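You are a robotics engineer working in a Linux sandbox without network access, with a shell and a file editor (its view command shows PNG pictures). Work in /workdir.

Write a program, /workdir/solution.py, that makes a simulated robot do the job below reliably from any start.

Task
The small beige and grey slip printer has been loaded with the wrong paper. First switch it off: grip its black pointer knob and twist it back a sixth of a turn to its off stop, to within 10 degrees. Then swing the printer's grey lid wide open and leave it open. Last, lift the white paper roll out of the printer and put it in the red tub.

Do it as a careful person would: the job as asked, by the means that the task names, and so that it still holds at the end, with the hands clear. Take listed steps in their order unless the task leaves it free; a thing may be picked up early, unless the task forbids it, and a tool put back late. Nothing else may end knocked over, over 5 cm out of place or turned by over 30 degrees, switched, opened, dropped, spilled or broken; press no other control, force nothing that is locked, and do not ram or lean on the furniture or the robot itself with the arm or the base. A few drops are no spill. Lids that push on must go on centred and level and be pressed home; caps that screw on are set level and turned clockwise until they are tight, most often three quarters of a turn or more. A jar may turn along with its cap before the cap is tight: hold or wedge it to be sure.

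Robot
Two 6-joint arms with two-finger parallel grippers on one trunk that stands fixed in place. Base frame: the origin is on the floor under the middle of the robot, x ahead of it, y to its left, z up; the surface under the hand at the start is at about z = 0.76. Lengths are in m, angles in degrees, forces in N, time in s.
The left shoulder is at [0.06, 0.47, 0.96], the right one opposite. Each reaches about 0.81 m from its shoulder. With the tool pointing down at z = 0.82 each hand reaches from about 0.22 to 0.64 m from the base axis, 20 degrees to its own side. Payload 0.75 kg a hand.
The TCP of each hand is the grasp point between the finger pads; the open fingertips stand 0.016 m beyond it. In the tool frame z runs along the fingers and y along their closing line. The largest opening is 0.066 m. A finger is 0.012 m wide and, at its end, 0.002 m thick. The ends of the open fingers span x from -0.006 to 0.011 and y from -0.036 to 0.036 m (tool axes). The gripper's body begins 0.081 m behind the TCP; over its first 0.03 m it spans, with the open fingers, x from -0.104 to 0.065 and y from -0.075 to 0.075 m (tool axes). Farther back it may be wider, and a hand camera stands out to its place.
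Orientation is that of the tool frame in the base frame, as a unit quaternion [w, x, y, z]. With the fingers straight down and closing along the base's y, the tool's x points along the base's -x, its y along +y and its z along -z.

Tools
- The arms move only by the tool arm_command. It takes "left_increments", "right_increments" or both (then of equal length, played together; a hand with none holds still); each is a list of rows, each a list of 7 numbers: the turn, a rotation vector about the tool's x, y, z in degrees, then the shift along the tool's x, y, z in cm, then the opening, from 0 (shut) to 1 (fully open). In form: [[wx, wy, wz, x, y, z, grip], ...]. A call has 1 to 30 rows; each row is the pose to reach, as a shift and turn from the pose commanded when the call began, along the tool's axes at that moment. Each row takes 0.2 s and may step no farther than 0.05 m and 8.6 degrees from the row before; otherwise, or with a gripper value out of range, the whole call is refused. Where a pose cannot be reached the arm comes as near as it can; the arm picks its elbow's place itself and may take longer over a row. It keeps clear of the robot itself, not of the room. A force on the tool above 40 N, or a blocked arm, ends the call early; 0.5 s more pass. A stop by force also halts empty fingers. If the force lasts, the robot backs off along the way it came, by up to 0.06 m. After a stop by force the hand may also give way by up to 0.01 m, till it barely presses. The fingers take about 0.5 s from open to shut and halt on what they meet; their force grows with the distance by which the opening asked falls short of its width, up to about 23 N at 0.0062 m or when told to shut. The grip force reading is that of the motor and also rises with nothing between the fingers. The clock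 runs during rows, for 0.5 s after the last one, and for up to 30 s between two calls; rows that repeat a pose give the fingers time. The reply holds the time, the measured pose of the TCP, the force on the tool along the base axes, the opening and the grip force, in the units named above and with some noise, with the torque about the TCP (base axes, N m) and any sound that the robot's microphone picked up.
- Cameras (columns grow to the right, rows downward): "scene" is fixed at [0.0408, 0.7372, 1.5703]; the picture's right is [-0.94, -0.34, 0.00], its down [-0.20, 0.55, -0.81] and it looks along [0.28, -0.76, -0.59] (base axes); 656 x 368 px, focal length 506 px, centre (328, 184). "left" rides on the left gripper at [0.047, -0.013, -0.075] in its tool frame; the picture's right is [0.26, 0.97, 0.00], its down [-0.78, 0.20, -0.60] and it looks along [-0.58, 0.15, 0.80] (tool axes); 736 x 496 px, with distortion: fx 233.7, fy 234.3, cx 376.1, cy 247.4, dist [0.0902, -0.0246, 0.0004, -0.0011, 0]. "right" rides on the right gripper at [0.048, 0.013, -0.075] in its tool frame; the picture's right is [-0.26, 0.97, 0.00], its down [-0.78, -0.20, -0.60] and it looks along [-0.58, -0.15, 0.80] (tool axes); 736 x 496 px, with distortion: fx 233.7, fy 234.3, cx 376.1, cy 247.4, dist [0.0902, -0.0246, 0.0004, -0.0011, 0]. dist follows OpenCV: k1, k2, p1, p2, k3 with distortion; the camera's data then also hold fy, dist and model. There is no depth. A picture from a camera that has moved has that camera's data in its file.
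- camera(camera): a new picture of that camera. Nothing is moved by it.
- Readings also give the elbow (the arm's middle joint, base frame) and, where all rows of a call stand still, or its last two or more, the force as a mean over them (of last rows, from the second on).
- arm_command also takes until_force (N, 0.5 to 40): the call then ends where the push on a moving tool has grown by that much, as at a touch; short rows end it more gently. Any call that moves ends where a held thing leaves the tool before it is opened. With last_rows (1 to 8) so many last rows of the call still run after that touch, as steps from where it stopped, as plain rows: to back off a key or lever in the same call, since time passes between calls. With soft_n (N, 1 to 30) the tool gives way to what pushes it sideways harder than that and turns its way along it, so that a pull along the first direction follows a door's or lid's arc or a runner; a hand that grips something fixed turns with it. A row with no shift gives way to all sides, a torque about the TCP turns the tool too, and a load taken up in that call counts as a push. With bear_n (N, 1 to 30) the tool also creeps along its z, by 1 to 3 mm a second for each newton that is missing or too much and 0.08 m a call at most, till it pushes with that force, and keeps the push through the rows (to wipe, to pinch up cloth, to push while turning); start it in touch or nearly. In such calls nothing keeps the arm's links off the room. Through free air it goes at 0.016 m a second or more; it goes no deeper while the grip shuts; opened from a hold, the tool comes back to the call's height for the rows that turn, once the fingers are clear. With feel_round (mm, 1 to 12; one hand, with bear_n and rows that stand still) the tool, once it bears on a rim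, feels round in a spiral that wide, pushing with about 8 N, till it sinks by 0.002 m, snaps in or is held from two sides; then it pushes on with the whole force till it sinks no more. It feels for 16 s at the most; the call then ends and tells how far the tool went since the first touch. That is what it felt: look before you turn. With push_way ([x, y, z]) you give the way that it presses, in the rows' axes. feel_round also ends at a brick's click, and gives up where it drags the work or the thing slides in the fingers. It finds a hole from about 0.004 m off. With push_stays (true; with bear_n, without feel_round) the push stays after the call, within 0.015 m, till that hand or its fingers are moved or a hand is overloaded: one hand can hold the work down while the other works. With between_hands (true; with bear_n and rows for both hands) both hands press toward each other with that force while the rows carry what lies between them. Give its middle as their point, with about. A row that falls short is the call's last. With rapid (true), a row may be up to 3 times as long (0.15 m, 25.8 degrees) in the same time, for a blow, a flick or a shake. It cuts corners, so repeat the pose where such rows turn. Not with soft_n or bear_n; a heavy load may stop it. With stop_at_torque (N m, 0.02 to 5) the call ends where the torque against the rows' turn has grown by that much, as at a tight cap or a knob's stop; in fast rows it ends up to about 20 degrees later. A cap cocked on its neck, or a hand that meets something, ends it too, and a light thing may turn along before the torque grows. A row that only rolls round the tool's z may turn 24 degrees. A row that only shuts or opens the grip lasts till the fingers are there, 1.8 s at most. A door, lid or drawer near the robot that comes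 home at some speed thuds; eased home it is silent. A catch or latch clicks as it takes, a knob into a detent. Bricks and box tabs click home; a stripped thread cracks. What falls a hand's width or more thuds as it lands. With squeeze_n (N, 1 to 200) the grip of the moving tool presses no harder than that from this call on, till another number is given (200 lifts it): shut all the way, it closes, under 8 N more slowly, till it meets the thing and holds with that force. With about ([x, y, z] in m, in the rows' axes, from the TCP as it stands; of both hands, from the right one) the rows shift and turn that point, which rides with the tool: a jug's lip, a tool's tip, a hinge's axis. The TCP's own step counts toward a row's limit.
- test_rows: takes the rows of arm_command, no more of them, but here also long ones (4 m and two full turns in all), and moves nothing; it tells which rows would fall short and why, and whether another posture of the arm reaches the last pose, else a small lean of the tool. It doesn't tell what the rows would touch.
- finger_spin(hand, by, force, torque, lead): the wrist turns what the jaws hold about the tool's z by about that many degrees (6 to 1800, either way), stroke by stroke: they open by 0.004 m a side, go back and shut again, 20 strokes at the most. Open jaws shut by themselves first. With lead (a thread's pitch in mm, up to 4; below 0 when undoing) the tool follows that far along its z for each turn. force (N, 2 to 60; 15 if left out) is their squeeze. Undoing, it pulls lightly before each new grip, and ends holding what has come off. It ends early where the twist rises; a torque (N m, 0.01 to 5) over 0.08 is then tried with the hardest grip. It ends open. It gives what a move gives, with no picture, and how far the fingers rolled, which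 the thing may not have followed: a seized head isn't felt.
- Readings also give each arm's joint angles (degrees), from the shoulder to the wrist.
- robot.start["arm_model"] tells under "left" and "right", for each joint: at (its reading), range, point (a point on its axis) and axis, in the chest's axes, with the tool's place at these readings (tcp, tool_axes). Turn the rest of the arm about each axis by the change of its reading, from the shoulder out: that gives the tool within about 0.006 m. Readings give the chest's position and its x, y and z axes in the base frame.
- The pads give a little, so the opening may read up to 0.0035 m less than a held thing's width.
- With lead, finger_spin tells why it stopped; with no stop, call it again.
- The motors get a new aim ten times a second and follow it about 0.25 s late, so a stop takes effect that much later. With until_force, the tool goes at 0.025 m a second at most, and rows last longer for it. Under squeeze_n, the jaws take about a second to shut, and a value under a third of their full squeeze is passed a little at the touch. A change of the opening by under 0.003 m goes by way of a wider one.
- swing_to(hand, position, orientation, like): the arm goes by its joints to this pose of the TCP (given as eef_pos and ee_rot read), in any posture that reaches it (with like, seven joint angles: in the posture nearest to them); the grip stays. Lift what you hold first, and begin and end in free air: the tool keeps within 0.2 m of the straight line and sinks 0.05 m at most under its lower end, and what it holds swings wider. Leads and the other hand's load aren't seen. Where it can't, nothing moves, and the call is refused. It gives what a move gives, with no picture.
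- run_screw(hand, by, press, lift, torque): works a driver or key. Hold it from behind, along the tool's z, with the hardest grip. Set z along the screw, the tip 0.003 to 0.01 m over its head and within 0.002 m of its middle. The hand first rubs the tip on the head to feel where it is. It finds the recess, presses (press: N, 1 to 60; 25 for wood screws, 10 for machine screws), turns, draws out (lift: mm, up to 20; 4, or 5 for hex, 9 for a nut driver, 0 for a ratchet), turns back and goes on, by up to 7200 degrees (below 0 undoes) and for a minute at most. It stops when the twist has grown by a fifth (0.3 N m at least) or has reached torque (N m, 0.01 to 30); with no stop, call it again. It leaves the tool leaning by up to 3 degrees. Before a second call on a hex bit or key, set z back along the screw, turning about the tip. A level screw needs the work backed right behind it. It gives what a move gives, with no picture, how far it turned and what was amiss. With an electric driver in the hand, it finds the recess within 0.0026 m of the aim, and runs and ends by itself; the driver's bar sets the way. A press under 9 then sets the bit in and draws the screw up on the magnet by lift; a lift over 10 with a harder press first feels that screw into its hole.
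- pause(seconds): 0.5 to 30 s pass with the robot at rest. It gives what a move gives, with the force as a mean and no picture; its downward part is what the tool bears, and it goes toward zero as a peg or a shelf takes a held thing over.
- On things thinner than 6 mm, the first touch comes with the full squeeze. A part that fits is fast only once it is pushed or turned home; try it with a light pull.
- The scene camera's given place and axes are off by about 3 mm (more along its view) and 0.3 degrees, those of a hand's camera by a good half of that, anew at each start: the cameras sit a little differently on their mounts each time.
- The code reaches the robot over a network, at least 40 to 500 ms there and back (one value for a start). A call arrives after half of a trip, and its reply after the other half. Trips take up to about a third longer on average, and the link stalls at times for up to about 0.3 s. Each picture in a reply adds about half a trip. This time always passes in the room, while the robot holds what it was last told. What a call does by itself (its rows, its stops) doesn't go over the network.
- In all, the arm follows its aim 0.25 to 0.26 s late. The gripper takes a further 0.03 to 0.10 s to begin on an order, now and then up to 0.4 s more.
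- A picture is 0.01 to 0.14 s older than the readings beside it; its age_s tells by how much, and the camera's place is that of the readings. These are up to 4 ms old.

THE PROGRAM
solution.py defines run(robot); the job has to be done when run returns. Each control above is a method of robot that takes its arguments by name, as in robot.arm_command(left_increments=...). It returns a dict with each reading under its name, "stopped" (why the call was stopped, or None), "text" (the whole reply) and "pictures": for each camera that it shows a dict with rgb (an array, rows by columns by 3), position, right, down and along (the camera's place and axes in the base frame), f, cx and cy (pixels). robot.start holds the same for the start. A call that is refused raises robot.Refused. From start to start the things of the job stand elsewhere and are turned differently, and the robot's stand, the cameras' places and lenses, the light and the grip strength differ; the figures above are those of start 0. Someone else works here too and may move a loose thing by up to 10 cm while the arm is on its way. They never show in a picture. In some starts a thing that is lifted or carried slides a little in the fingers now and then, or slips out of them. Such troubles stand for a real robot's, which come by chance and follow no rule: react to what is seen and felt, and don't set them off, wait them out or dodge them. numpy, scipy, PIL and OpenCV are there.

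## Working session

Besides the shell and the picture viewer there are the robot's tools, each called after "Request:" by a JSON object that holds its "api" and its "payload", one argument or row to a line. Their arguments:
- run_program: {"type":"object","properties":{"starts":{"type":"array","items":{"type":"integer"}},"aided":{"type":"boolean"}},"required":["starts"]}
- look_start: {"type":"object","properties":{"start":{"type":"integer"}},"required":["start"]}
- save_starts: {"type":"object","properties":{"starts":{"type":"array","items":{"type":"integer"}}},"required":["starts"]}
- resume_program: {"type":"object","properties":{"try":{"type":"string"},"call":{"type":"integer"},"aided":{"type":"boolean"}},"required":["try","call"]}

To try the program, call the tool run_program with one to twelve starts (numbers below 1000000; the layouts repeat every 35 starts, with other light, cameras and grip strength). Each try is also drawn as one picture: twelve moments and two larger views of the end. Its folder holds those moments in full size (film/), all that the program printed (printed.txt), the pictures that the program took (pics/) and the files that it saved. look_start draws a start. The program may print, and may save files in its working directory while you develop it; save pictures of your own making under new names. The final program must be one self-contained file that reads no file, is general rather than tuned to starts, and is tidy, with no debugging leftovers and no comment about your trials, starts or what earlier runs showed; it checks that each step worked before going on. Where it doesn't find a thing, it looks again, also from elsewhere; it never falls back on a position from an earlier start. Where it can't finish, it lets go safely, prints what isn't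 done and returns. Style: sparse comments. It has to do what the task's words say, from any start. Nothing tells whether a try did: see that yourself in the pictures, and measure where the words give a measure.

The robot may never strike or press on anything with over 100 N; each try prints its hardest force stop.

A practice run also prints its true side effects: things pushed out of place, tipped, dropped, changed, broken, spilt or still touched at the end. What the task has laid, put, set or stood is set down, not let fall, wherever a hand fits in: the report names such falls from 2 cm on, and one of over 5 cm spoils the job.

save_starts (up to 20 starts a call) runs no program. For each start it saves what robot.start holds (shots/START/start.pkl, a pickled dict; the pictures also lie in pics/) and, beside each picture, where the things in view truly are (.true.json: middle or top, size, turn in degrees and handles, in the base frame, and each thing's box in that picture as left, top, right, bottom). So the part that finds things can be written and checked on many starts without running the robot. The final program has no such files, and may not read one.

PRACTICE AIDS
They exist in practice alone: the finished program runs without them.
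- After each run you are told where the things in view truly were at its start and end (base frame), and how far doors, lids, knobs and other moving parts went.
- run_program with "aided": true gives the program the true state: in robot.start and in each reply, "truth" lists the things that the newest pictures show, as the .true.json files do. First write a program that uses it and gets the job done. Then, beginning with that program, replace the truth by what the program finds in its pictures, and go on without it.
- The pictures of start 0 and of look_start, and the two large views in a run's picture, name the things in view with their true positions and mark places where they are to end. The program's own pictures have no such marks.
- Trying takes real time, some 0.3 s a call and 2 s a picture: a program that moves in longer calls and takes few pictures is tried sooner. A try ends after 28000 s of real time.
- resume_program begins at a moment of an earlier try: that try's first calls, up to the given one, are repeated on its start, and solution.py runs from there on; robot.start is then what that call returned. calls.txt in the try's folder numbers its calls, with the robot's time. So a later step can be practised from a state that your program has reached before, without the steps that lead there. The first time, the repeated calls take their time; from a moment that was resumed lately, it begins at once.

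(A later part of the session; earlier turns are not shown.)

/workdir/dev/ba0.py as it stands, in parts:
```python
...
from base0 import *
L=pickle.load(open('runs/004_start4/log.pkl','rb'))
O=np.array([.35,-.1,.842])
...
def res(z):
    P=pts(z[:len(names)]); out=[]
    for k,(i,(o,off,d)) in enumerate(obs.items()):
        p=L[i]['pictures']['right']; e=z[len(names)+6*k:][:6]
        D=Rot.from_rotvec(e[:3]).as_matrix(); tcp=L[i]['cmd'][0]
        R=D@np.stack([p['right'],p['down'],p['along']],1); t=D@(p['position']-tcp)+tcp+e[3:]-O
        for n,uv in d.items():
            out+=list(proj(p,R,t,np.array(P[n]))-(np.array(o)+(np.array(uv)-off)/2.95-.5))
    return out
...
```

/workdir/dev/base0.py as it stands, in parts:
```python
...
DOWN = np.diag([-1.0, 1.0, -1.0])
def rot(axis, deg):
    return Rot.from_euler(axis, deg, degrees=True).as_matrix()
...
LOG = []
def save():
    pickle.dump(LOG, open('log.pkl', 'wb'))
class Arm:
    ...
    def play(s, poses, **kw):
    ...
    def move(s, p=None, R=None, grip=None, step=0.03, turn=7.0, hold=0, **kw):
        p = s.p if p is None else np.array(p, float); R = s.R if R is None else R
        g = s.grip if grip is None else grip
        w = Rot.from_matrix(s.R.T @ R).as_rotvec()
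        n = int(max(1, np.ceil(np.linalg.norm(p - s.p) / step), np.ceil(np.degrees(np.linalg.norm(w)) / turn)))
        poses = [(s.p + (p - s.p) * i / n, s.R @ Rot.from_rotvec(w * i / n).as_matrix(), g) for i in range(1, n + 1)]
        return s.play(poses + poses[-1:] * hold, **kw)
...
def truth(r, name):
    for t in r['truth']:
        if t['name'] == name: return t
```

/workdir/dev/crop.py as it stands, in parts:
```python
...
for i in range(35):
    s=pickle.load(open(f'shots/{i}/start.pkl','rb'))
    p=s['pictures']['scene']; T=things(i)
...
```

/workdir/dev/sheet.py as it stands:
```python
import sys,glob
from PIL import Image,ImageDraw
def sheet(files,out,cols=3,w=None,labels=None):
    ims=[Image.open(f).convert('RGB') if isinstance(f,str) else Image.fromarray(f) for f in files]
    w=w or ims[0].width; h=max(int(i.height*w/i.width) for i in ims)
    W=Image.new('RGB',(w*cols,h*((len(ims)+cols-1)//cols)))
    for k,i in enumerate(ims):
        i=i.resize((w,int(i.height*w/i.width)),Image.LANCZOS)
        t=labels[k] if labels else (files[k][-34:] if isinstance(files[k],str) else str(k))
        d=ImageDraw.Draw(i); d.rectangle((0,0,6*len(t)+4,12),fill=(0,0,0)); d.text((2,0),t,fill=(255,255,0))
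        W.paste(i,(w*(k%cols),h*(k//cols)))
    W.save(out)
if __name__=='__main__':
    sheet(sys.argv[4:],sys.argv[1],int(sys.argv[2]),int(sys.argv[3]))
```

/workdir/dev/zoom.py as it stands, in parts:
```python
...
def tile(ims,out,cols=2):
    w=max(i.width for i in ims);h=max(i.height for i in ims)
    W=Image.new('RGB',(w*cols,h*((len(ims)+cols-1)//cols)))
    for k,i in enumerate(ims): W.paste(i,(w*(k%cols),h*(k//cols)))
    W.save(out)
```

```bash
cd /workdir; cat > dev/vis0.py <<'E'
import cv2
import numpy as np
from scipy.spatial.transform import Rotation as Rot

def pose(R=np.eye(3), p=(0, 0, 0)):
    T = np.eye(4); T[:3, :3] = R; T[:3, 3] = p
    return T
def apply(T, X):
    return np.asarray(X, float) @ T[:3, :3].T + T[:3, 3]
def twist(v):
    return pose(Rot.from_rotvec(v[:3]).as_matrix(), v[3:6])
inv = np.linalg.inv

class View:
    def __init__(s, pic):
        s.rgb = pic['rgb']
        s.img = cv2.GaussianBlur(pic['rgb'].astype(np.float32), (0, 0), 0.7)
        u, _, vt = np.linalg.svd(np.stack([pic['right'], pic['down'], pic['along']], 1))
        s.T = pose(u @ vt, pic['position'])
        s.f = np.array([pic['f'], pic.get('fy', pic['f'])]); s.c = np.array([pic['cx'], pic['cy']])
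        s.dist = np.array(pic.get('dist', np.zeros(5)), float)
        s.free = np.ones(s.rgb.shape[:2], np.uint8)
    def project(s, X):
        c = apply(inv(s.T), X); z = np.maximum(c[..., 2], 1e-4)
        x, y = c[..., 0] / z, c[..., 1] / z
        k1, k2, p1, p2, k3 = s.dist
        r = np.minimum(x * x + y * y, 3.9); g = 1 + r * (k1 + r * (k2 + r * k3))
        return s.c + s.f * np.stack([x * g + 2 * p1 * x * y + p2 * (r + 2 * x * x), y * g + p1 * (r + 2 * y * y) + 2 * p2 * x * y], -1)
    def ray(s, uv):
        K = np.array([[s.f[0], 0, s.c[0]], [0, s.f[1], s.c[1]], [0, 0, 1]])
        x = cv2.undistortPoints(np.array(uv, float).reshape(-1, 1, 2), K, s.dist)[:, 0]
        return np.c_[x, np.ones(len(x))] @ s.T[:3, :3].T
def sample(img, uv):
    uv = np.clip(uv, -9, 9999).astype(np.float32)
    return cv2.remap(img, uv[..., 0], uv[..., 1], cv2.INTER_LINEAR)

def line(a, b, sign=0, step=0.004, trim=0.003):
    a, b = np.array(a, float), np.array(b, float); L = np.linalg.norm(b - a); d = (b - a) / L
    t = np.linspace(trim, L - trim, max(2, int(L / step)))
    return np.c_[a + t[:, None] * d, np.tile(d, (len(t), 1)), np.full(len(t), sign)]

def seek(view, T, E, reach):
    uv = view.project(apply(T, E[:, :3]))
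    t = view.project(apply(T, E[:, :3] + 1e-3 * E[:, 3:6])) - uv
    t /= np.linalg.norm(t, axis=1, keepdims=True) + 1e-9
    n = np.c_[-t[:, 1], t[:, 0]]
    k = np.arange(-reach - 1.5, reach + 1.6, 0.5)
    g = uv[:, None] + k[None, :, None] * n[:, None]
    prof = sum(sample(view.img, g + a * t[:, None]) for a in (-1.5, 0, 1.5)) / 3
    free = sample(view.free, g) > 0
    d = prof[:, 4:] - prof[:, :-4]; k = k[2:-2]
    mag = np.where(E[:, 6:7] == 0, np.linalg.norm(d, axis=2) / 1.73, E[:, 6:7] * d.mean(2))
    peak = (mag[:, 1:-1] >= mag[:, 2:]) & (mag[:, 1:-1] > mag[:, :-2]) & free[:, :-6] & free[:, 6:]
    score = np.where(peak, np.sqrt(np.maximum(mag[:, 1:-1], 0)), 0) * np.exp(-0.5 * (k[1:-1] / reach) ** 2)
    j = score.argmax(1) + 1; i = np.arange(len(E))
    a, b, c = mag[i, j - 1], mag[i, j], mag[i, j + 1]
    off = k[j] + 0.25 * np.clip((a - c) / np.minimum(a - 2 * b + c, -1e-6), -1, 1)
    seen = free[:, free.shape[1] // 2]
    return uv + off[:, None] * n, n, seen, seen & (score.max(1) > 0) & (b > 7)

def fit(view, T0, E, sigma, reaches=(10, 7, 4, 3, 2), start=None):
    """Pose near T0 that lays the model edges on the picture's edges."""
    v = np.zeros(6) if start is None else np.array(start, float); W = np.diag(1 / np.array(sigma) ** 2)
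    at = lambda v: view.project(apply(T0 @ twist(v), E[:, :3]))
    for reach in reaches:
        uv, n, seen, ok = seek(view, T0 @ twist(v), E, reach)
        for it in range(4):
            p = at(v); r = ((uv - p) * n).sum(1)
            J = np.stack([((at(v + 1e-5 * e) - p) * n).sum(1) / 1e-5 for e in np.eye(6)], 1)
            w = ok / (1 + (r / (reach * (0.6, 0.4, 0.25, 0.25)[it])) ** 2)
            H = J.T @ (w[:, None] * J) / 2 + W
            v = v + np.linalg.solve(H, J.T @ (w * r) / 2 - W @ v)
    r = ((uv - at(v)) * n).sum(1)
    good = ok & (np.abs(r) < 1.0)
    return T0 @ twist(v), good, seen, v, r

X0, X1, HW = -0.030, 0.043, 0.06
LX0, LX1, LZ = 0.046, 0.14, 0.010
def printer_edges(eye, lid=True):
    c = [(X0, -HW, 0), (X1, -HW, 0), (X1, HW, 0), (X0, HW, 0)]
    E = [line(c[i], c[(i + 1) % 4], -1, 0.003) for i in range(4)]
    if lid:
        c = [(LX0, -HW, LZ), (LX1, -HW, LZ), (LX1, HW, LZ), (LX0, HW, LZ)]
        E += [line(c[i], c[i + 1], 0, 0.005) for i in range(3)]
    return np.vstack(E)
def draw(view, items, s=2):
    im = cv2.resize(view.rgb, None, fx=s, fy=s, interpolation=cv2.INTER_CUBIC)
    for X, col in items:
        for u in view.project(X).reshape(-1, 2):
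            if np.abs(u).max() < 5000: cv2.circle(im, tuple(int(round(16 * ((a + .5) * s - .5))) for a in u), 18, col, -1, cv2.LINE_AA, 4)
    return im
E
cat > dev/fing.py <<'E'
import sys,pickle; sys.path.insert(0,'dev')
from vis0 import *
from sheet import sheet
np.set_printoptions(suppress=True,linewidth=200)
MOUNT=pose(Rot.from_rotvec([-25.674,-33.380,100.820],degrees=True).as_matrix(),[.04715,.0126,-.0743])
L=pickle.load(open('runs/004_start4/log.pkl','rb'))
v=View(L[0]['pictures']['right']); v.T=pose(p=[0,.0017,0])@MOUNT
def at(X,Y,z):
    d=v.ray([X/2-.5,130+Y/2-.5])[0]; o=v.T[:3,3]; return o+d*(z-o[2])/d[2]
# outline: outer edge, tip, inner edge
Lf=[at(240,335,-.024),at(580,167,.0155),at(600,206,.014),at(505,620,-.047)]
Rf=[at(1300,98,-.024),at(899,85,.0155),at(900,132,.014),at(1140,570,-.047)]
print(np.array(Lf).round(4),np.array(Rf).round(4))
def edges(Lf,Rf):
    return [line(Lf[i],Lf[i+1],-1,.0015,.001) for i in range(3)]+[line(Rf[i],Rf[i+1],1,.0015,.001) for i in range(3)]
V=[]
for i in range(35):
    w=View(pickle.load(open(f'shots/{i}/start.pkl','rb'))['pictures']['right']); w.T=MOUNT; V.append(w)
for rnd in range(2):
    E=np.vstack(edges(Lf,Rf)); out=[]
    for w in V:
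        T,good,seen,x,r=fit(w,np.eye(4),E,[1e-5]*3+[.003]*3,(12,8,5,3,2)); out.append([*x[3:]*1000,good.mean(),np.std(r[good])])
    out=np.array(out); m=np.mean(out[:,:3],0)/1000
    print(out.round(2) if rnd else '',m,out.std(0))
    Lf=np.array(Lf)+m;Rf=np.array(Rf)+m
print(Lf.round(4).tolist(),Rf.round(4).tolist())
for r in L[:9]:
    w=View(r['pictures']['right']); 
    w.T=MOUNT
    T,good,seen,x,r=fit(w,np.eye(4),E,[1e-5]*3+[.003]*3,(12,8,5,3,2)); print((x[3:]*1000).round(2),good.mean().round(2))
E
python3 dev/fing.py
```

```text
[[ 0.0128 -0.0726 -0.024 ]
 [ 0.0097 -0.0338  0.0155]
 [ 0.0004 -0.0334  0.014 ]
 [-0.0367 -0.0493 -0.047 ]] [[ 0.0136  0.0642 -0.024 ]
 [ 0.01    0.0332  0.0155]
 [ 0.0011  0.0325  0.014 ]
 [-0.0404  0.0454 -0.047 ]]
 [-0.00125834  0.00024008  0.00358119] [1.19309057 1.10778521 1.68550868 0.04969965 0.04940369]
[[ 1.13  1.14  1.14  0.89  0.33]
 [-0.45 -0.67  1.79  0.9   0.27]
 [-1.5   0.76 -0.22  0.9   0.36]
 [-0.71 -0.64  0.16  0.85  0.36]
 [ 1.61 -1.94 -3.39  0.93  0.29]
 [-0.03  0.39  1.63  0.91  0.31]
 [-1.51  0.78 -4.02  0.84  0.33]
 [-0.51 -1.29 -0.31  0.87  0.34]
 [-0.49 -0.37  1.72  0.88  0.31]
 [ 1.03 -0.21 -2.59  0.83  0.32]
 [ 1.75 -0.13  0.04  0.96  0.34]
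 [ 1.    1.27 -1.2   0.81  0.28]
 [-1.51  0.54 -0.77  0.85  0.32]
 [-0.89  0.32 -3.2   0.84  0.32]
 [-0.   -0.91  1.58  0.84  0.26]
 [-1.24  0.41 -1.34  0.83  0.44]
 [ 3.06 -0.46 -0.74  0.79  0.36]
 [-2.15 -1.45 -0.15  0.83  0.44]
 [-1.08  1.04  3.1   0.89  0.31]
 [-1.72 -0.66  2.74  0.93  0.33]
 [-1.33 -0.18  2.48  0.84  0.34]
 [ 1.65 -0.5  -0.24  0.81  0.33]
 [-0.41 -1.27 -0.52  0.74  0.42]
 [ 0.63  1.85 -1.84  0.82  0.39]
 [-0.09  2.06  0.69  0.78  0.31]
 [ 1.2   0.47  1.34  0.94  0.37]
 [ 0.16  0.72 -0.68  0.83  0.31]
 [-0.2   0.89  0.81  0.88  0.27]
 [ 1.32 -2.36  1.86  0.84  0.43]
 [-0.55  1.68  0.15  0.78  0.29]
 [ 0.1   0.82 -0.01  0.83  0.31]
 [ 0.67 -1.72  0.41  0.96  0.29]
 [ 1.34  1.21 -0.66  0.85  0.4 ]
 [ 0.54 -0.15  1.79  0.89  0.26]
 [-1.11 -1.54  0.24  0.86  0.35]] [-0.00000889 -0.00000231  0.00005069] [1.19295477 1.10748014 1.68521564 0.05075024 0.04804314]
[[0.0116, -0.0724, -0.0204], [0.0084, -0.0336, 0.0191], [-0.0009, -0.0331, 0.0176], [-0.038, -0.0491, -0.0434]] [[0.0124, 0.0645, -0.0204], [0.0088, 0.0335, 0.0191], [-0.0002, 0.0327, 0.0176], [-0.0417, 0.0457, -0.0434]]
[ 1.64 -1.92 -3.48] 0.97
[ 1.64 -1.92 -3.49] 0.99
[ 1.69 -1.87 -3.65] 0.84
[ 1.68 -1.92 -3.57] 0.78
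[ 1.62 -1.92 -3.36] 0.78
[ 1.62 -1.92 -3.31] 0.7
[ 1.61 -1.93 -3.41] 0.9
[ 1.63 -1.91 -3.47] 0.9
[ 1.61 -1.92 -3.46] 0.91
```

```bash
cd /workdir; cat > dev/t1.py <<'E'
import sys,pickle,time; sys.path.insert(0,'dev')
import vis0
from vis0 import *
from sheet import sheet
np.set_printoptions(suppress=True,linewidth=200)
MOUNT=pose(Rot.from_rotvec([-25.674,-33.380,100.820],degrees=True).as_matrix(),[.04715,.0126,-.0743])
L=pickle.load(open('runs/004_start4/log.pkl','rb'))
def fmask(view,mount,gap):
    T=view.T; view.T=mount; m=np.ones(view.rgb.shape[:2],np.uint8)
    for s in (-1,1):
        P=np.array([(.021,.05,-.05),(.022,.03,-.042),(.021,.018,-.035),(.0088,.001,.019),(-.0005,0,.0178),(-.019,.0065,-.056),(-.02,.007,-.075),(.015,.05,-.075)])
        P=np.vstack([np.linspace(a,b,6) for a,b in zip(P[:-1],P[1:])])
        P=(P+[0,gap/2,0])*[1,s,1]
        cv2.fillPoly(m,[view.project(P).clip(-3000,3000).round().astype(np.int32)],0)
    view.T=T; view.free=cv2.erode(m,np.ones((7,7),np.uint8),borderValue=0)
ims=[]
for k,r in enumerate(L[:9]+L[10:]):
    w=View(r['pictures']['right']); tool=w.T@inv(MOUNT); mount=pose(p=[-.0016,.0019,.0035])@MOUNT; w.T=tool@mount
    fmask(w,mount,[.066,.026,0][max(0,k-8)])
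    E=printer_edges(None); t=time.time()
    T,good,seen,x,res=fit(w,pose(p=[.35,-.1,.842]),E,[.06]*3+[.01]*3,(14,10,7,4,3,2))
    print(np.degrees(x[:3]).round(2),(x[3:]*1000).round(1),good.sum(),seen.sum(),np.std(res[good]).round(2),round(time.time()-t,2))
    w.rgb=w.rgb.copy(); w.rgb[w.free==0,2]=150
    ims.append(draw(w,[(apply(T,E[good,:3]),(0,0,255)),(apply(T,E[seen&~good,:3]),(255,0,0))]))
sheet(ims,'dev/v.png',3,660)
E
python3 dev/t1.py
```

```text
[ 0.5  -0.34  0.36] [ 0.7  6.  -2.7] 172 174 0.21 0.01
[ 0.65 -0.87  0.48] [-0.7  5.4 -2.8] 164 166 0.26 0.01
[ 0.72 -0.85  0.4 ] [-1.   5.  -3.5] 165 171 0.26 0.01
[ 0.63 -0.38  0.43] [-0.9  5.7 -3.7] 148 163 0.18 0.01
[ 0.4  -1.15  0.43] [-0.1  5.2 -3.8] 144 155 0.29 0.01
[ 1.   -1.32  0.36] [ 0.2  5.3 -3.9] 122 123 0.18 0.01
[ 0.66 -0.73  0.86] [-2.1  5.3 -2.8] 108 109 0.23 0.01
[ 8.3  -7.03 10.15] [ 6.3 -5.4 -8.4] 79 152 0.35 0.01
[ 0.26 -1.6   1.1 ] [ 0.   3.2 -4.5] 114 122 0.23 0.01
[ 0.02 -1.55  1.58] [ 0.3  1.5 -3.9] 46 51 0.15 0.02
[ 0.81 -2.76  0.49] [-3.3  6.2 -7.9] 37 43 0.06 0.01
```

View /workdir/dev/v.png

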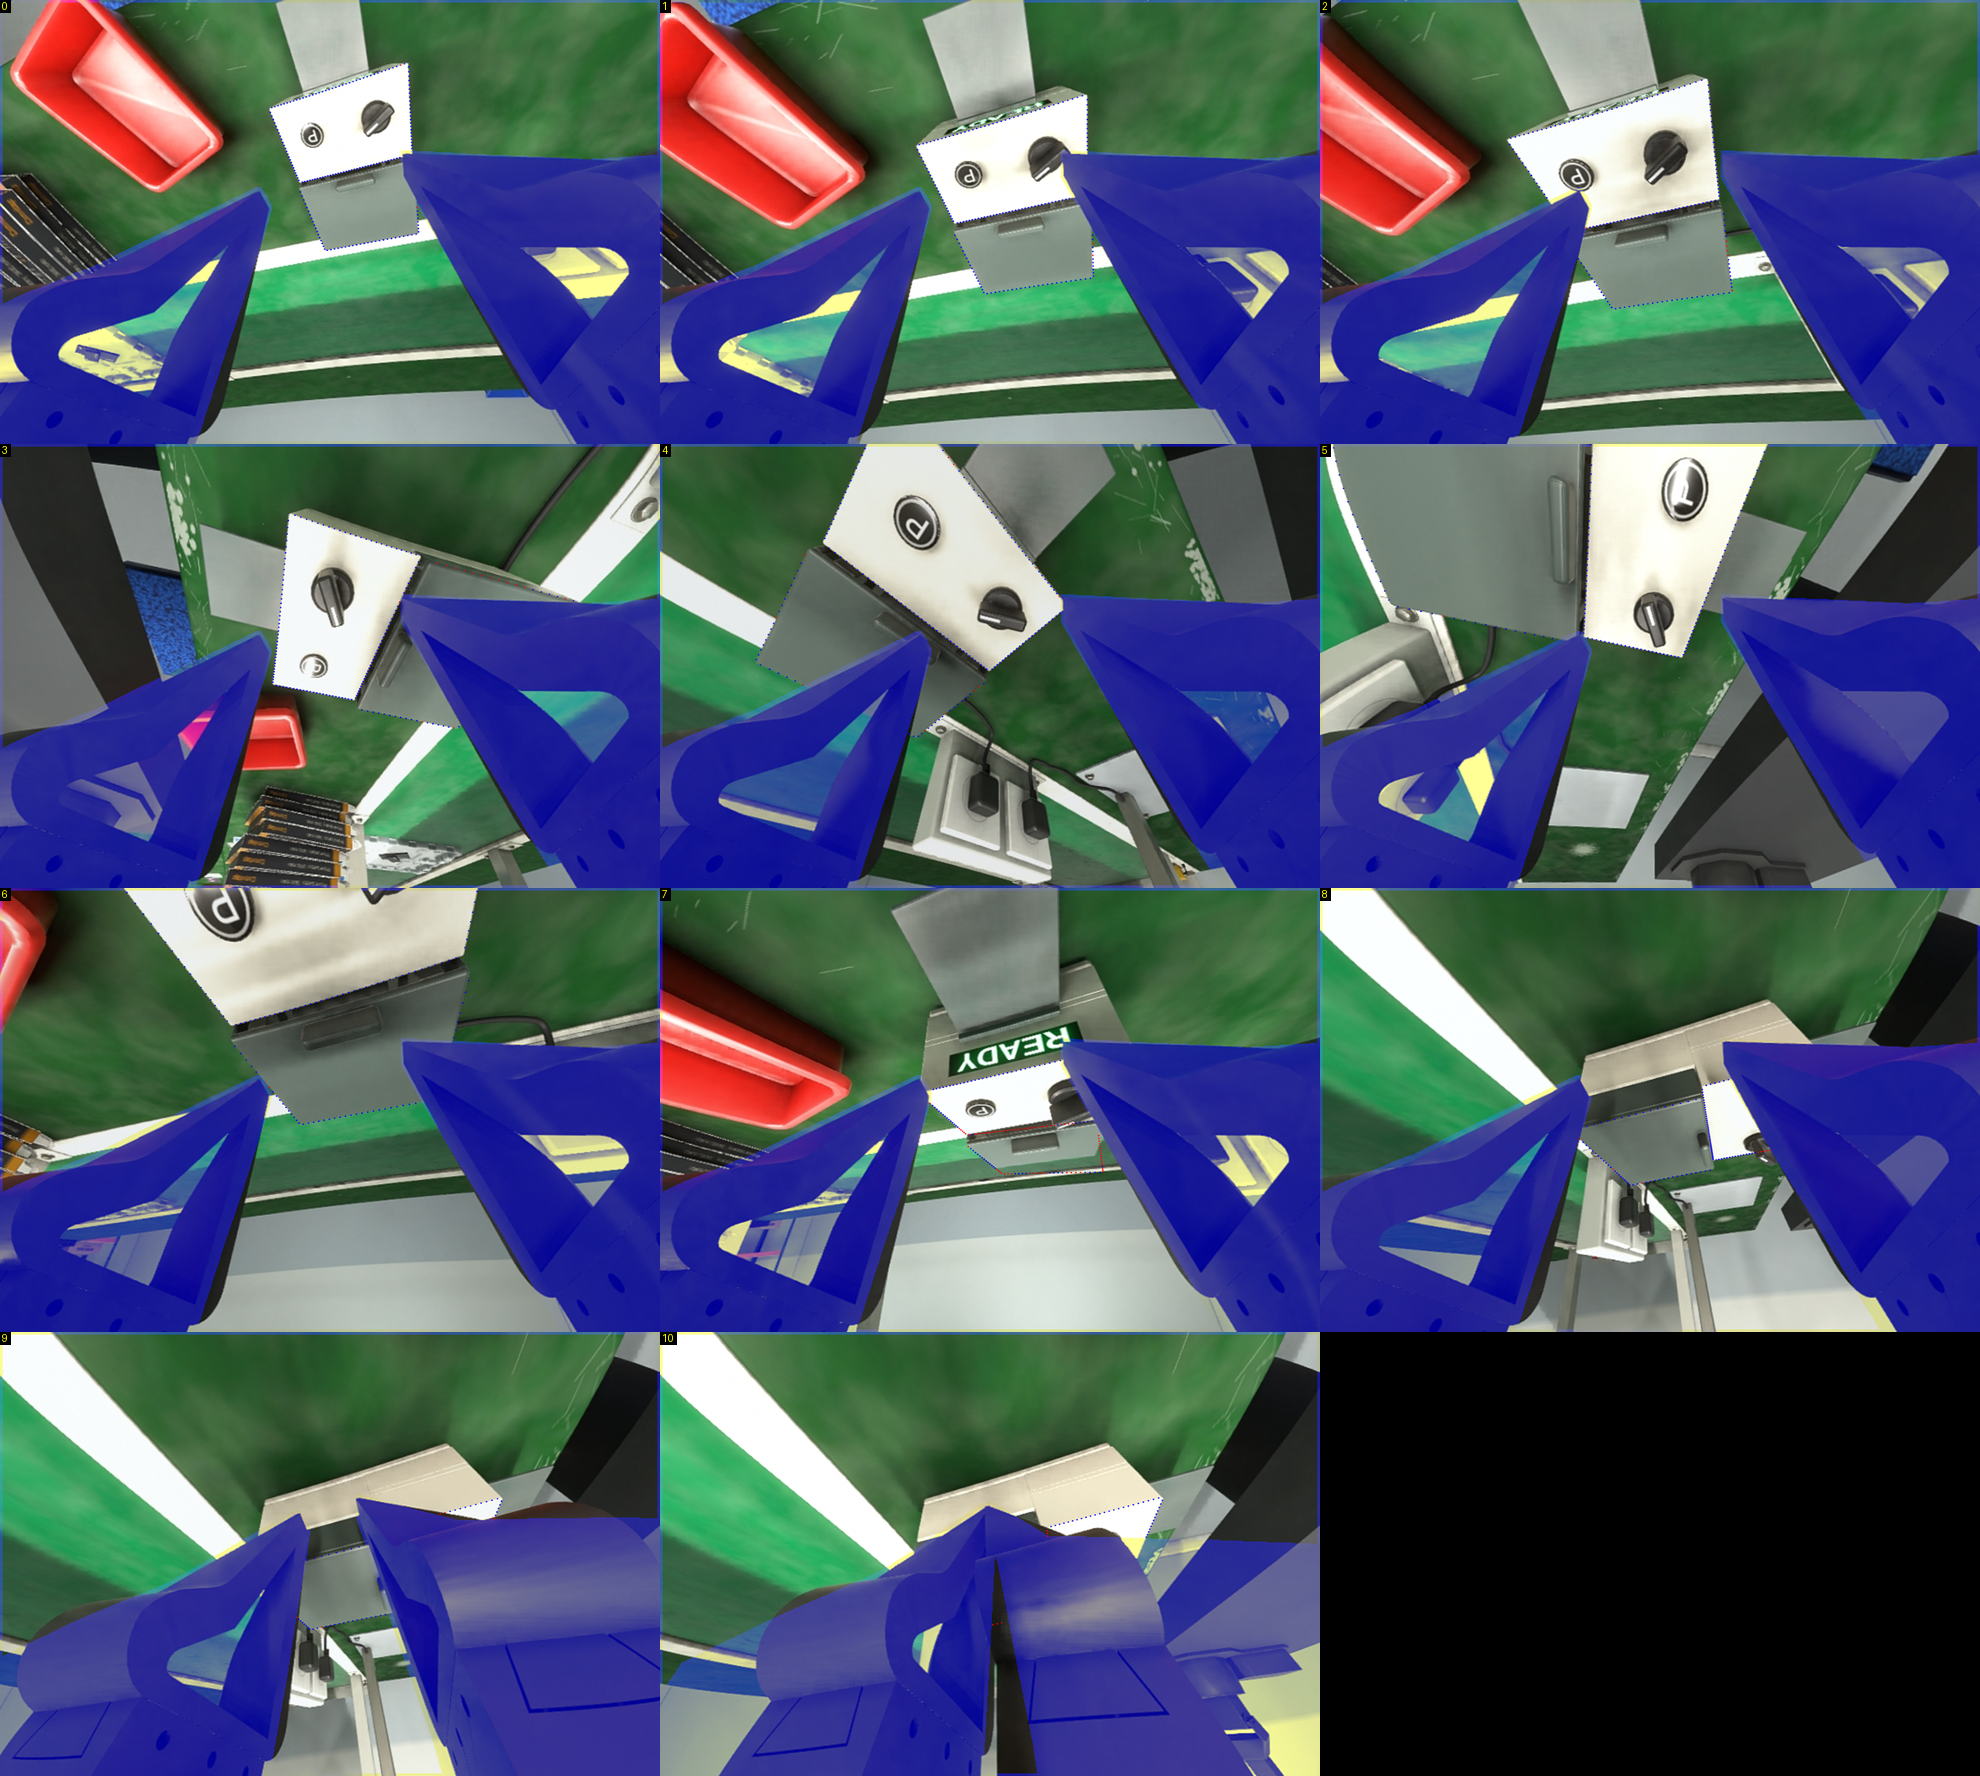

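```bash
cd /workdir; cat > dev/mid0.py <<'E'
np.set_printoptions(suppress=True, linewidth=200)
MOUNT = pose(Rot.from_rotvec([-25.674, -33.380, 100.820], degrees=True).as_matrix(), [.04715, .0126, -.0743])
Lf = [[0.0116, -0.0724, -0.0204], [0.0084, -0.0336, 0.0191], [-0.0009, -0.0331, 0.0176], [-0.038, -0.0491, -0.0434]]
Rf = [[0.0124, 0.0645, -0.0204], [0.0088, 0.0335, 0.0191], [-0.0002, 0.0327, 0.0176], [-0.0417, 0.0457, -0.0434]]
FE = np.vstack([line(Lf[i], Lf[i + 1], -1, .0015, .001) for i in range(3)] + [line(Rf[i], Rf[i + 1], 1, .0015, .001) for i in range(3)])
def fmask(view, mount, gap):
    T = view.T; view.T = mount; m = np.ones(view.rgb.shape[:2], np.uint8)
    for s in (-1, 1):
        P = np.array([(.023, .05, -.05), (.024, .03, -.042), (.022, .018, -.035), (.0088, .001, .019), (-.0005, 0, .0178), (-.021, .004, -.056), (-.022, .005, -.075), (.015, .05, -.075)])
        P = np.vstack([np.linspace(a, b, 6) for a, b in zip(P[:-1], P[1:])])
        P = (P + [0, gap / 2, 0]) * [1, s, 1]
        cv2.fillPoly(m, [view.project(P).clip(-3000, 3000).round().astype(np.int32)], 0)
    view.T = T; view.free = cv2.erode(m, np.ones((7, 7), np.uint8), borderValue=0)
def hand(point, yaw=0, pitch=0, roll=0, tip=(0.004, 0, 0.016)):
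    R = rot('z', yaw) @ rot('y', pitch) @ rot('x', roll) @ DOWN
    return pose(R, np.array(point) - R @ tip)
class Job:
    def __init__(s, robot):
        s.robot = robot; s.A = Arm(robot, 'right'); s.L = Arm(robot, 'left'); s.mount = None
    def look(s, lid=True, tag=''):
        r = s.A.look(tag=tag); w = View(r['pictures']['right']); tool = w.T @ inv(MOUNT)
        if s.mount is None:
            w.T = MOUNT
            T, good, seen, x, res = fit(w, np.eye(4), FE, [1e-5] * 3 + [.003] * 3, (12, 8, 5, 3, 2))
            s.mount = inv(T) @ MOUNT; print('mount', x[3:].round(4), good.mean())
        w.T = tool @ s.mount; fmask(w, s.mount, s.A.gap)
        T, good, seen, x, res = fit(w, s.P, printer_edges(None, lid), [.06] * 3 + [.01] * 3, (14, 10, 7, 4, 3, 2))
        if good.sum() > .75 * seen.sum(): s.P = T
        rel = inv(s.P) @ tool
        LOG[-1].update(P=s.P, mount=s.mount, gap=s.A.gap, reading=s.A.r)
        print(' LOOK', len(LOG) - 1, tag, np.degrees(x[:3]).round(2), (x[3:] * 1000).round(1), good.sum(), seen.sum(), 'P', s.P[:3, 3].round(4), Rot.from_matrix(s.P[:3, :3]).as_rotvec(degrees=True).round(1), 'tip', (1000 * apply(rel, (.004, 0, .016))).round(1), 'tool-read', (1000 * (tool[:3, 3] - s.A.rp)).round(1))
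        s.tell(r)
    def tell(s, r):
        print('   TRUTH', [(t['name'][-6:], t.get('now'), t.get('centre')) for t in r.get('truth', []) if t['name'] in ('printer lid', 'printer power switch', 'paper roll')])
    def go(s, T, grip=None, n=3, tol=0.001, **kw):
        A = s.A; T = s.P @ T; p, R = T[:3, 3], T[:3, :3]
        near = np.linalg.norm(p - A.rp) < 0.06
        A.move(p + (A.p - A.rp) * 0.5 * near, R, grip, hold=1, **kw)
        for i in range(n):
            e = p - A.rp; print('   off', (1000 * e).round(1))
            if np.linalg.norm(e) < tol: break
            A.move(A.p + e, hold=1)
def lidpt(deg, p=(0.05, 0, 0.0175)):
    H = np.array([.14, 0, -.022])
    return H + rot('y', deg) @ (np.array(p) - H)
E
cat dev/base0.py dev/vis0.py dev/mid0.py > solution.py; cat >> solution.py <<'E'
def run(robot):
    J = Job(robot); A = J.A
    J.P = pose(p=np.array(truth(robot.start, 'printer lid')['pivot']) - [.14, 0, -.022])
    J.L.move([0.28, 0.35, 1.15])
    J.go(hand((0, 0, .12)), n=0); J.look()
    J.go(hand((0, .03, .045), -60), grip=0.5); J.look(tag='hover')
    J.go(hand((0, .03, .009), -60), step=.01); J.look(tag='down')
    A.move(grip=0, squeeze_n=15); J.look(tag='grip')
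    T0 = pose(A.R, A.p)
    def turn(a):
        T = J.P @ pose(p=(0, .03, 0)) @ pose(rot('z', a)) @ pose(p=(0, -.03, 0)) @ inv(J.P) @ T0
        return T[:3, 3], T[:3, :3], 0
    for seg in ([5, 10, 15], [20, 25, 30], [35, 40, 45], [50, 55, 60], [63, 66]):
        r = A.play([turn(a) for a in seg]); J.look(tag='turn'); print({k: v for k, v in r.items() if 'sound' in k or 'heard' in k})
    A.move(grip=0.5); J.look(tag='opened')
    J.go(hand((0, .03, .06), 0), n=0, grip=1); J.look(tag='after')
    tip = (0.004, 0, 0.011)
    J.go(hand(lidpt(0) + [-.012, 0, .035], 0, -20, tip=tip), grip=0.9); J.look(tag='lid hover')
    J.go(hand(lidpt(0), 0, -20, tip=tip), step=.01); J.look(tag='lid down')
    now = 0
    for end in (30, 75):
        A.move(grip=0, squeeze_n=10); J.look(tag='lid grip', lid=now < 2)
        b = A.p - A.rp
        for mid in np.linspace(now, end, 4)[1:]:
            rows = [J.P @ hand(lidpt(a), 0, -20, tip=tip) for a in np.linspace(now, mid, 6)[1:]]; now = mid
            A.play([(T[:3, 3] + b, T[:3, :3], 0) for T in rows]); J.look(False, 'arc'); A.look('scene')
        A.move(grip=0.9, hold=4); J.look(False, 'released'); r = A.look('scene')
        now = truth(r, 'printer lid')['now']
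        if end == 30: J.go(hand(lidpt(now), 0, -20, tip=tip))
    J.go(hand((.12, 0, .13), 0, -20), n=0, grip=1); J.look(False)
    J.go(hand((.03, 0, .11), 0, -10), n=0); J.look(False)
    J.go(hand((.06, 0, .05), 0, -20), n=0); J.look(False); A.look('scene')
    J.go(hand((.0, -.1, .13), 0, 0), n=0); J.look(False); A.look('scene')
    save()
E
```

```text
(no output)
```

Request:
{"api": "run_program", "payload": {
  "starts": [4],
  "aided": true
}}

```text
start 4: the program ran to its end; ended at 72 s after 76 calls; force stops 0; side effects: none; picture: runs/005_start4/film.png
truly, at the start (base frame, m): printer power switch middle [0.35, -0.07, 0.851], turned to 60.0 degrees (shut 0.0, open 60.0); printer lid middle [0.446, -0.1, 0.845], turned to -0.0 degrees (shut 0.0, open 100.0); paper roll middle [0.43, -0.1, 0.806], turned -90.0 degrees; rejects tub top [0.29, -0.317, 0.763], turned -72.0 degrees; dust flap middle [0.485, -0.568, 0.955], turned to 89.3 degrees (shut 0.0, open 150.0); print key middle [0.35, -0.13, 0.844], slid to -0.0 (shut 0.0, open 0.002); dust flap middle [0.496, -0.57, 0.935], turned to 77.0 degrees (shut 0.0, open 150.0); battery carton middle [0.377, -0.622, 0.954], turned -90.0 degrees; battery carton middle [0.39, -0.625, 0.934], turned -88.0 degrees; slip printer middle [0.373, -0.1, 0.803], turned -90.0 degrees; rejects tub middle [0.29, -0.317, 0.785], turned -72.0 degrees; carton lid middle [0.486, -0.621, 0.946], turned to 81.9 degrees (shut 0.0, open 175.0); slip printer plug middle [0.543, 0.085, 0.845], turned -90.0 degrees; tuck tongue middle [0.501, -0.621, 0.95], turned to 75.4 degrees (shut -20.0, open 90.0); battery carton middle [0.385, -0.641, 0.913], turned -90.0 degrees; dust flap middle [0.502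, -0.59, 0.894], turned to 83.3 degrees (shut 0.0, open 150.0)
truly, at the end (base frame, m): printer power switch middle [0.35, -0.07, 0.851], turned to 0.0 degrees (shut 0.0, open 60.0); printer lid middle [0.492, -0.1, 0.871], turned to 64.1 degrees (shut 0.0, open 100.0); paper roll middle [0.43, -0.1, 0.806], turned -90.0 degrees; rejects tub top [0.29, -0.317, 0.763], turned -72.0 degrees; print key middle [0.35, -0.13, 0.844], slid to -0.0 (shut 0.0, open 0.002); slip printer middle [0.372, -0.1, 0.803], turned -90.0 degrees; rejects tub middle [0.29, -0.317, 0.785], turned -72.0 degrees; slip printer cord middle [0.509, 0.03, 0.772]; slip printer plug middle [0.543, 0.085, 0.845], turned -90.0 degrees; dust flap middle [0.485, -0.568, 0.955], turned to 89.3 degrees (shut 0.0, open 150.0); dust flap middle [0.496, -0.57, 0.935], turned to 77.0 degrees (shut 0.0, open 150.0); barcode reader plug middle [0.543, 0.185, 0.845], turned -90.0 degrees; battery carton middle [0.377, -0.622, 0.954], turned -90.0 degrees; box of anti-static bags middle [0.67, 0.35, 1.325], turned -82.0 degrees; dust flap middle [0.502, -0.59, 0.894], turned to 83.3 degrees (shut 0.0, open 150.0); battery carton middle [0.39, -0.625, 0.934], turned -88.0 degrees
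truly, parts that move: printer power switch turns from 0 (shut) to 60 (open) degrees: 60 at the start, 0 to 60 on the way, 0 at the end; printer lid turns from 0 (shut) to 100 (open) degrees: -0 at the start, -0 to 70.7 on the way, 64.1 at the end; dust flap turns from 0 (shut) to 150 (open) degrees: 89.3 at the start, 89.3 to 89.3 on the way, 89.3 at the end; print key slides from 0 (shut) to 2 (open) mm: -0 at the start, -0 to -0 on the way, -0 at the end; dust flap turns from 0 (shut) to 150 (open) degrees: 77 at the start, 77 to 77 on the way, 77 at the end; carton lid turns from 0 (shut) to 175 (open) degrees: 81.9 at the start, 81.9 to 81.9 on the way, 81.9 at the end; tuck tongue turns from -20 (shut) to 90 (open) degrees: 75.4 at the start, 75.4 to 75.4 on the way, 75.4 at the end; dust flap turns from 0 (shut) to 150 (open) degrees: 83.3 at the start, 83.3 to 83.3 on the way, 83.3 at the end
 [152.5  -1.3  69.3] tool-read [0.3 0.4 0.1]
   TRUTH [('switch', 0.0, [0.35, -0.07, 0.851]), ('er lid', 70.6, [0.498, -0.1, 0.87]), ('r roll', None, [0.43, -0.1, 0.806])]
right t 63.8 cmd [ 0.4971 -0.0959  0.9161] err mm [-0.1  0.9 10.5] deg [ 1.  -0.7  0.1] F [ 1.1  2.3 -0.4] T [-0.12, 0.0, -0.04] gap 0.06 0.0 q [45.5, 35.9, 0.0, 64.9, -15.9, 63.6, 50.2] None []
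 LOOK 29 released [0. 0. 0.] [0. 0. 0.] 0 0 P [ 0.3481 -0.0945  0.8387] [ 0.3 -0.9  0.6] tip [152.1  -1.1  69. ] tool-read [-0.2  0.3 -0.1]
   TRUTH [('switch', 0.0, [0.35, -0.07, 0.851]), ('er lid', 70.7, [0.498, -0.1, 0.87]), ('r roll', None, [0.43, -0.1, 0.806])]
right t 65.7 cmd [ 0.4639 -0.0939  0.987 ] err mm [  0.5  -1.2 -17.1] deg [-1.1  1.2 -0. ] F [ 0.3 -1.2 -8.3] T [0.23, -0.26, 0.15] gap 0.0657 0.1 q [48.2, 31.4, 0.0, 63.8, -15.6, 72.5, 50.5] None []
 LOOK 31  [0. 0. 0.] [0. 0. 0.] 0 0 P [ 0.3481 -0.0945  0.8387] [ 0.3 -0.9  0.6] tip [119.8  -1.1 113. ] tool-read [-0.1  0.5  0.2]
   TRUTH [('switch', 0.0, [0.35, -0.07, 0.851]), ('er lid', 64.1, [0.492, -0.1, 0.871]), ('r roll', None, [0.43, -0.1, 0.806])]
right t 67.3 cmd [ 0.3771 -0.0947  0.9656] err mm [ 3.   3.3 -9.7] deg [-0.8  0.4 -0.2] F [12.3 14.5  0.9] T [-0.03, -0.06, 0.04] gap 0.0657 0.1 q [53.3, 24.7, 0.0, 76.0, -9.1, 73.6, 54.9] None []
 LOOK 32  [ 0.18  0.19 -0.08] [ 1.9  0.3 -0. ] 93 93 P [ 0.3499 -0.0941  0.8387] [ 0.5 -0.8  0.5] tip [ 30.4   3.  100.4] tool-read [-0.1 -0.1  0. ]
   TRUTH [('switch', 0.0, [0.35, -0.07, 0.851]), ('er lid', 64.1, [0.492, -0.1, 0.871]), ('r roll', None, [0.43, -0.1, 0.806])]
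right t 69.0 cmd [ 0.4059 -0.0958  0.9107] err mm [1.3 1.5 9.6] deg [ 0.9 -0.2  0.2] F [1.2 2.5 6.1] T [-0.27, 0.27, -0.11] gap 0.0657 0.2 q [53.3, 24.6, 0.0, 85.0, -18.6, 57.6, 61.0] None []
 LOOK 33  [-0.21 -0.14  0.08] [-1.3  0.1  0.4] 57 57 P [ 0.3487 -0.0941  0.839 ] [ 0.2 -0.9  0.6] tip [61.5  0.1 64.2] tool-read [-0.   0.2  0.3]
   TRUTH [('switch', 0.0, [0.35, -0.07, 0.851]), ('er lid', 64.1, [0.492, -0.1, 0.871]), ('r roll', None, [0.43, -0.1, 0.806])]
right t 71.3 cmd [ 0.3514 -0.1946  0.9847] err mm [ 0.5  1.4 -6.1] deg [-0.2  0.2 -0.1] F [10.3 11.7  0.2] T [0.24, -0.38, -0.05] gap 0.0657 0.1 q [43.7, 9.5, 0.0, 93.5, -0.5, 76.4, 43.3] None []
 LOOK 35  [3.78 3.16 0.57] [ 1.3 -6.8  6.1] 101 123 P [ 0.3499 -0.1008  0.8451] [4.  2.3 1.2] tip [ -8.4 -83.1 123.4] tool-read [0.1 0.8 0.1]
   TRUTH [('switch', 0.0, [0.35, -0.07, 0.851]), ('er lid', 64.1, [0.492, -0.1, 0.871]), ('r roll', None, [0.43, -0.1, 0.806])]
```

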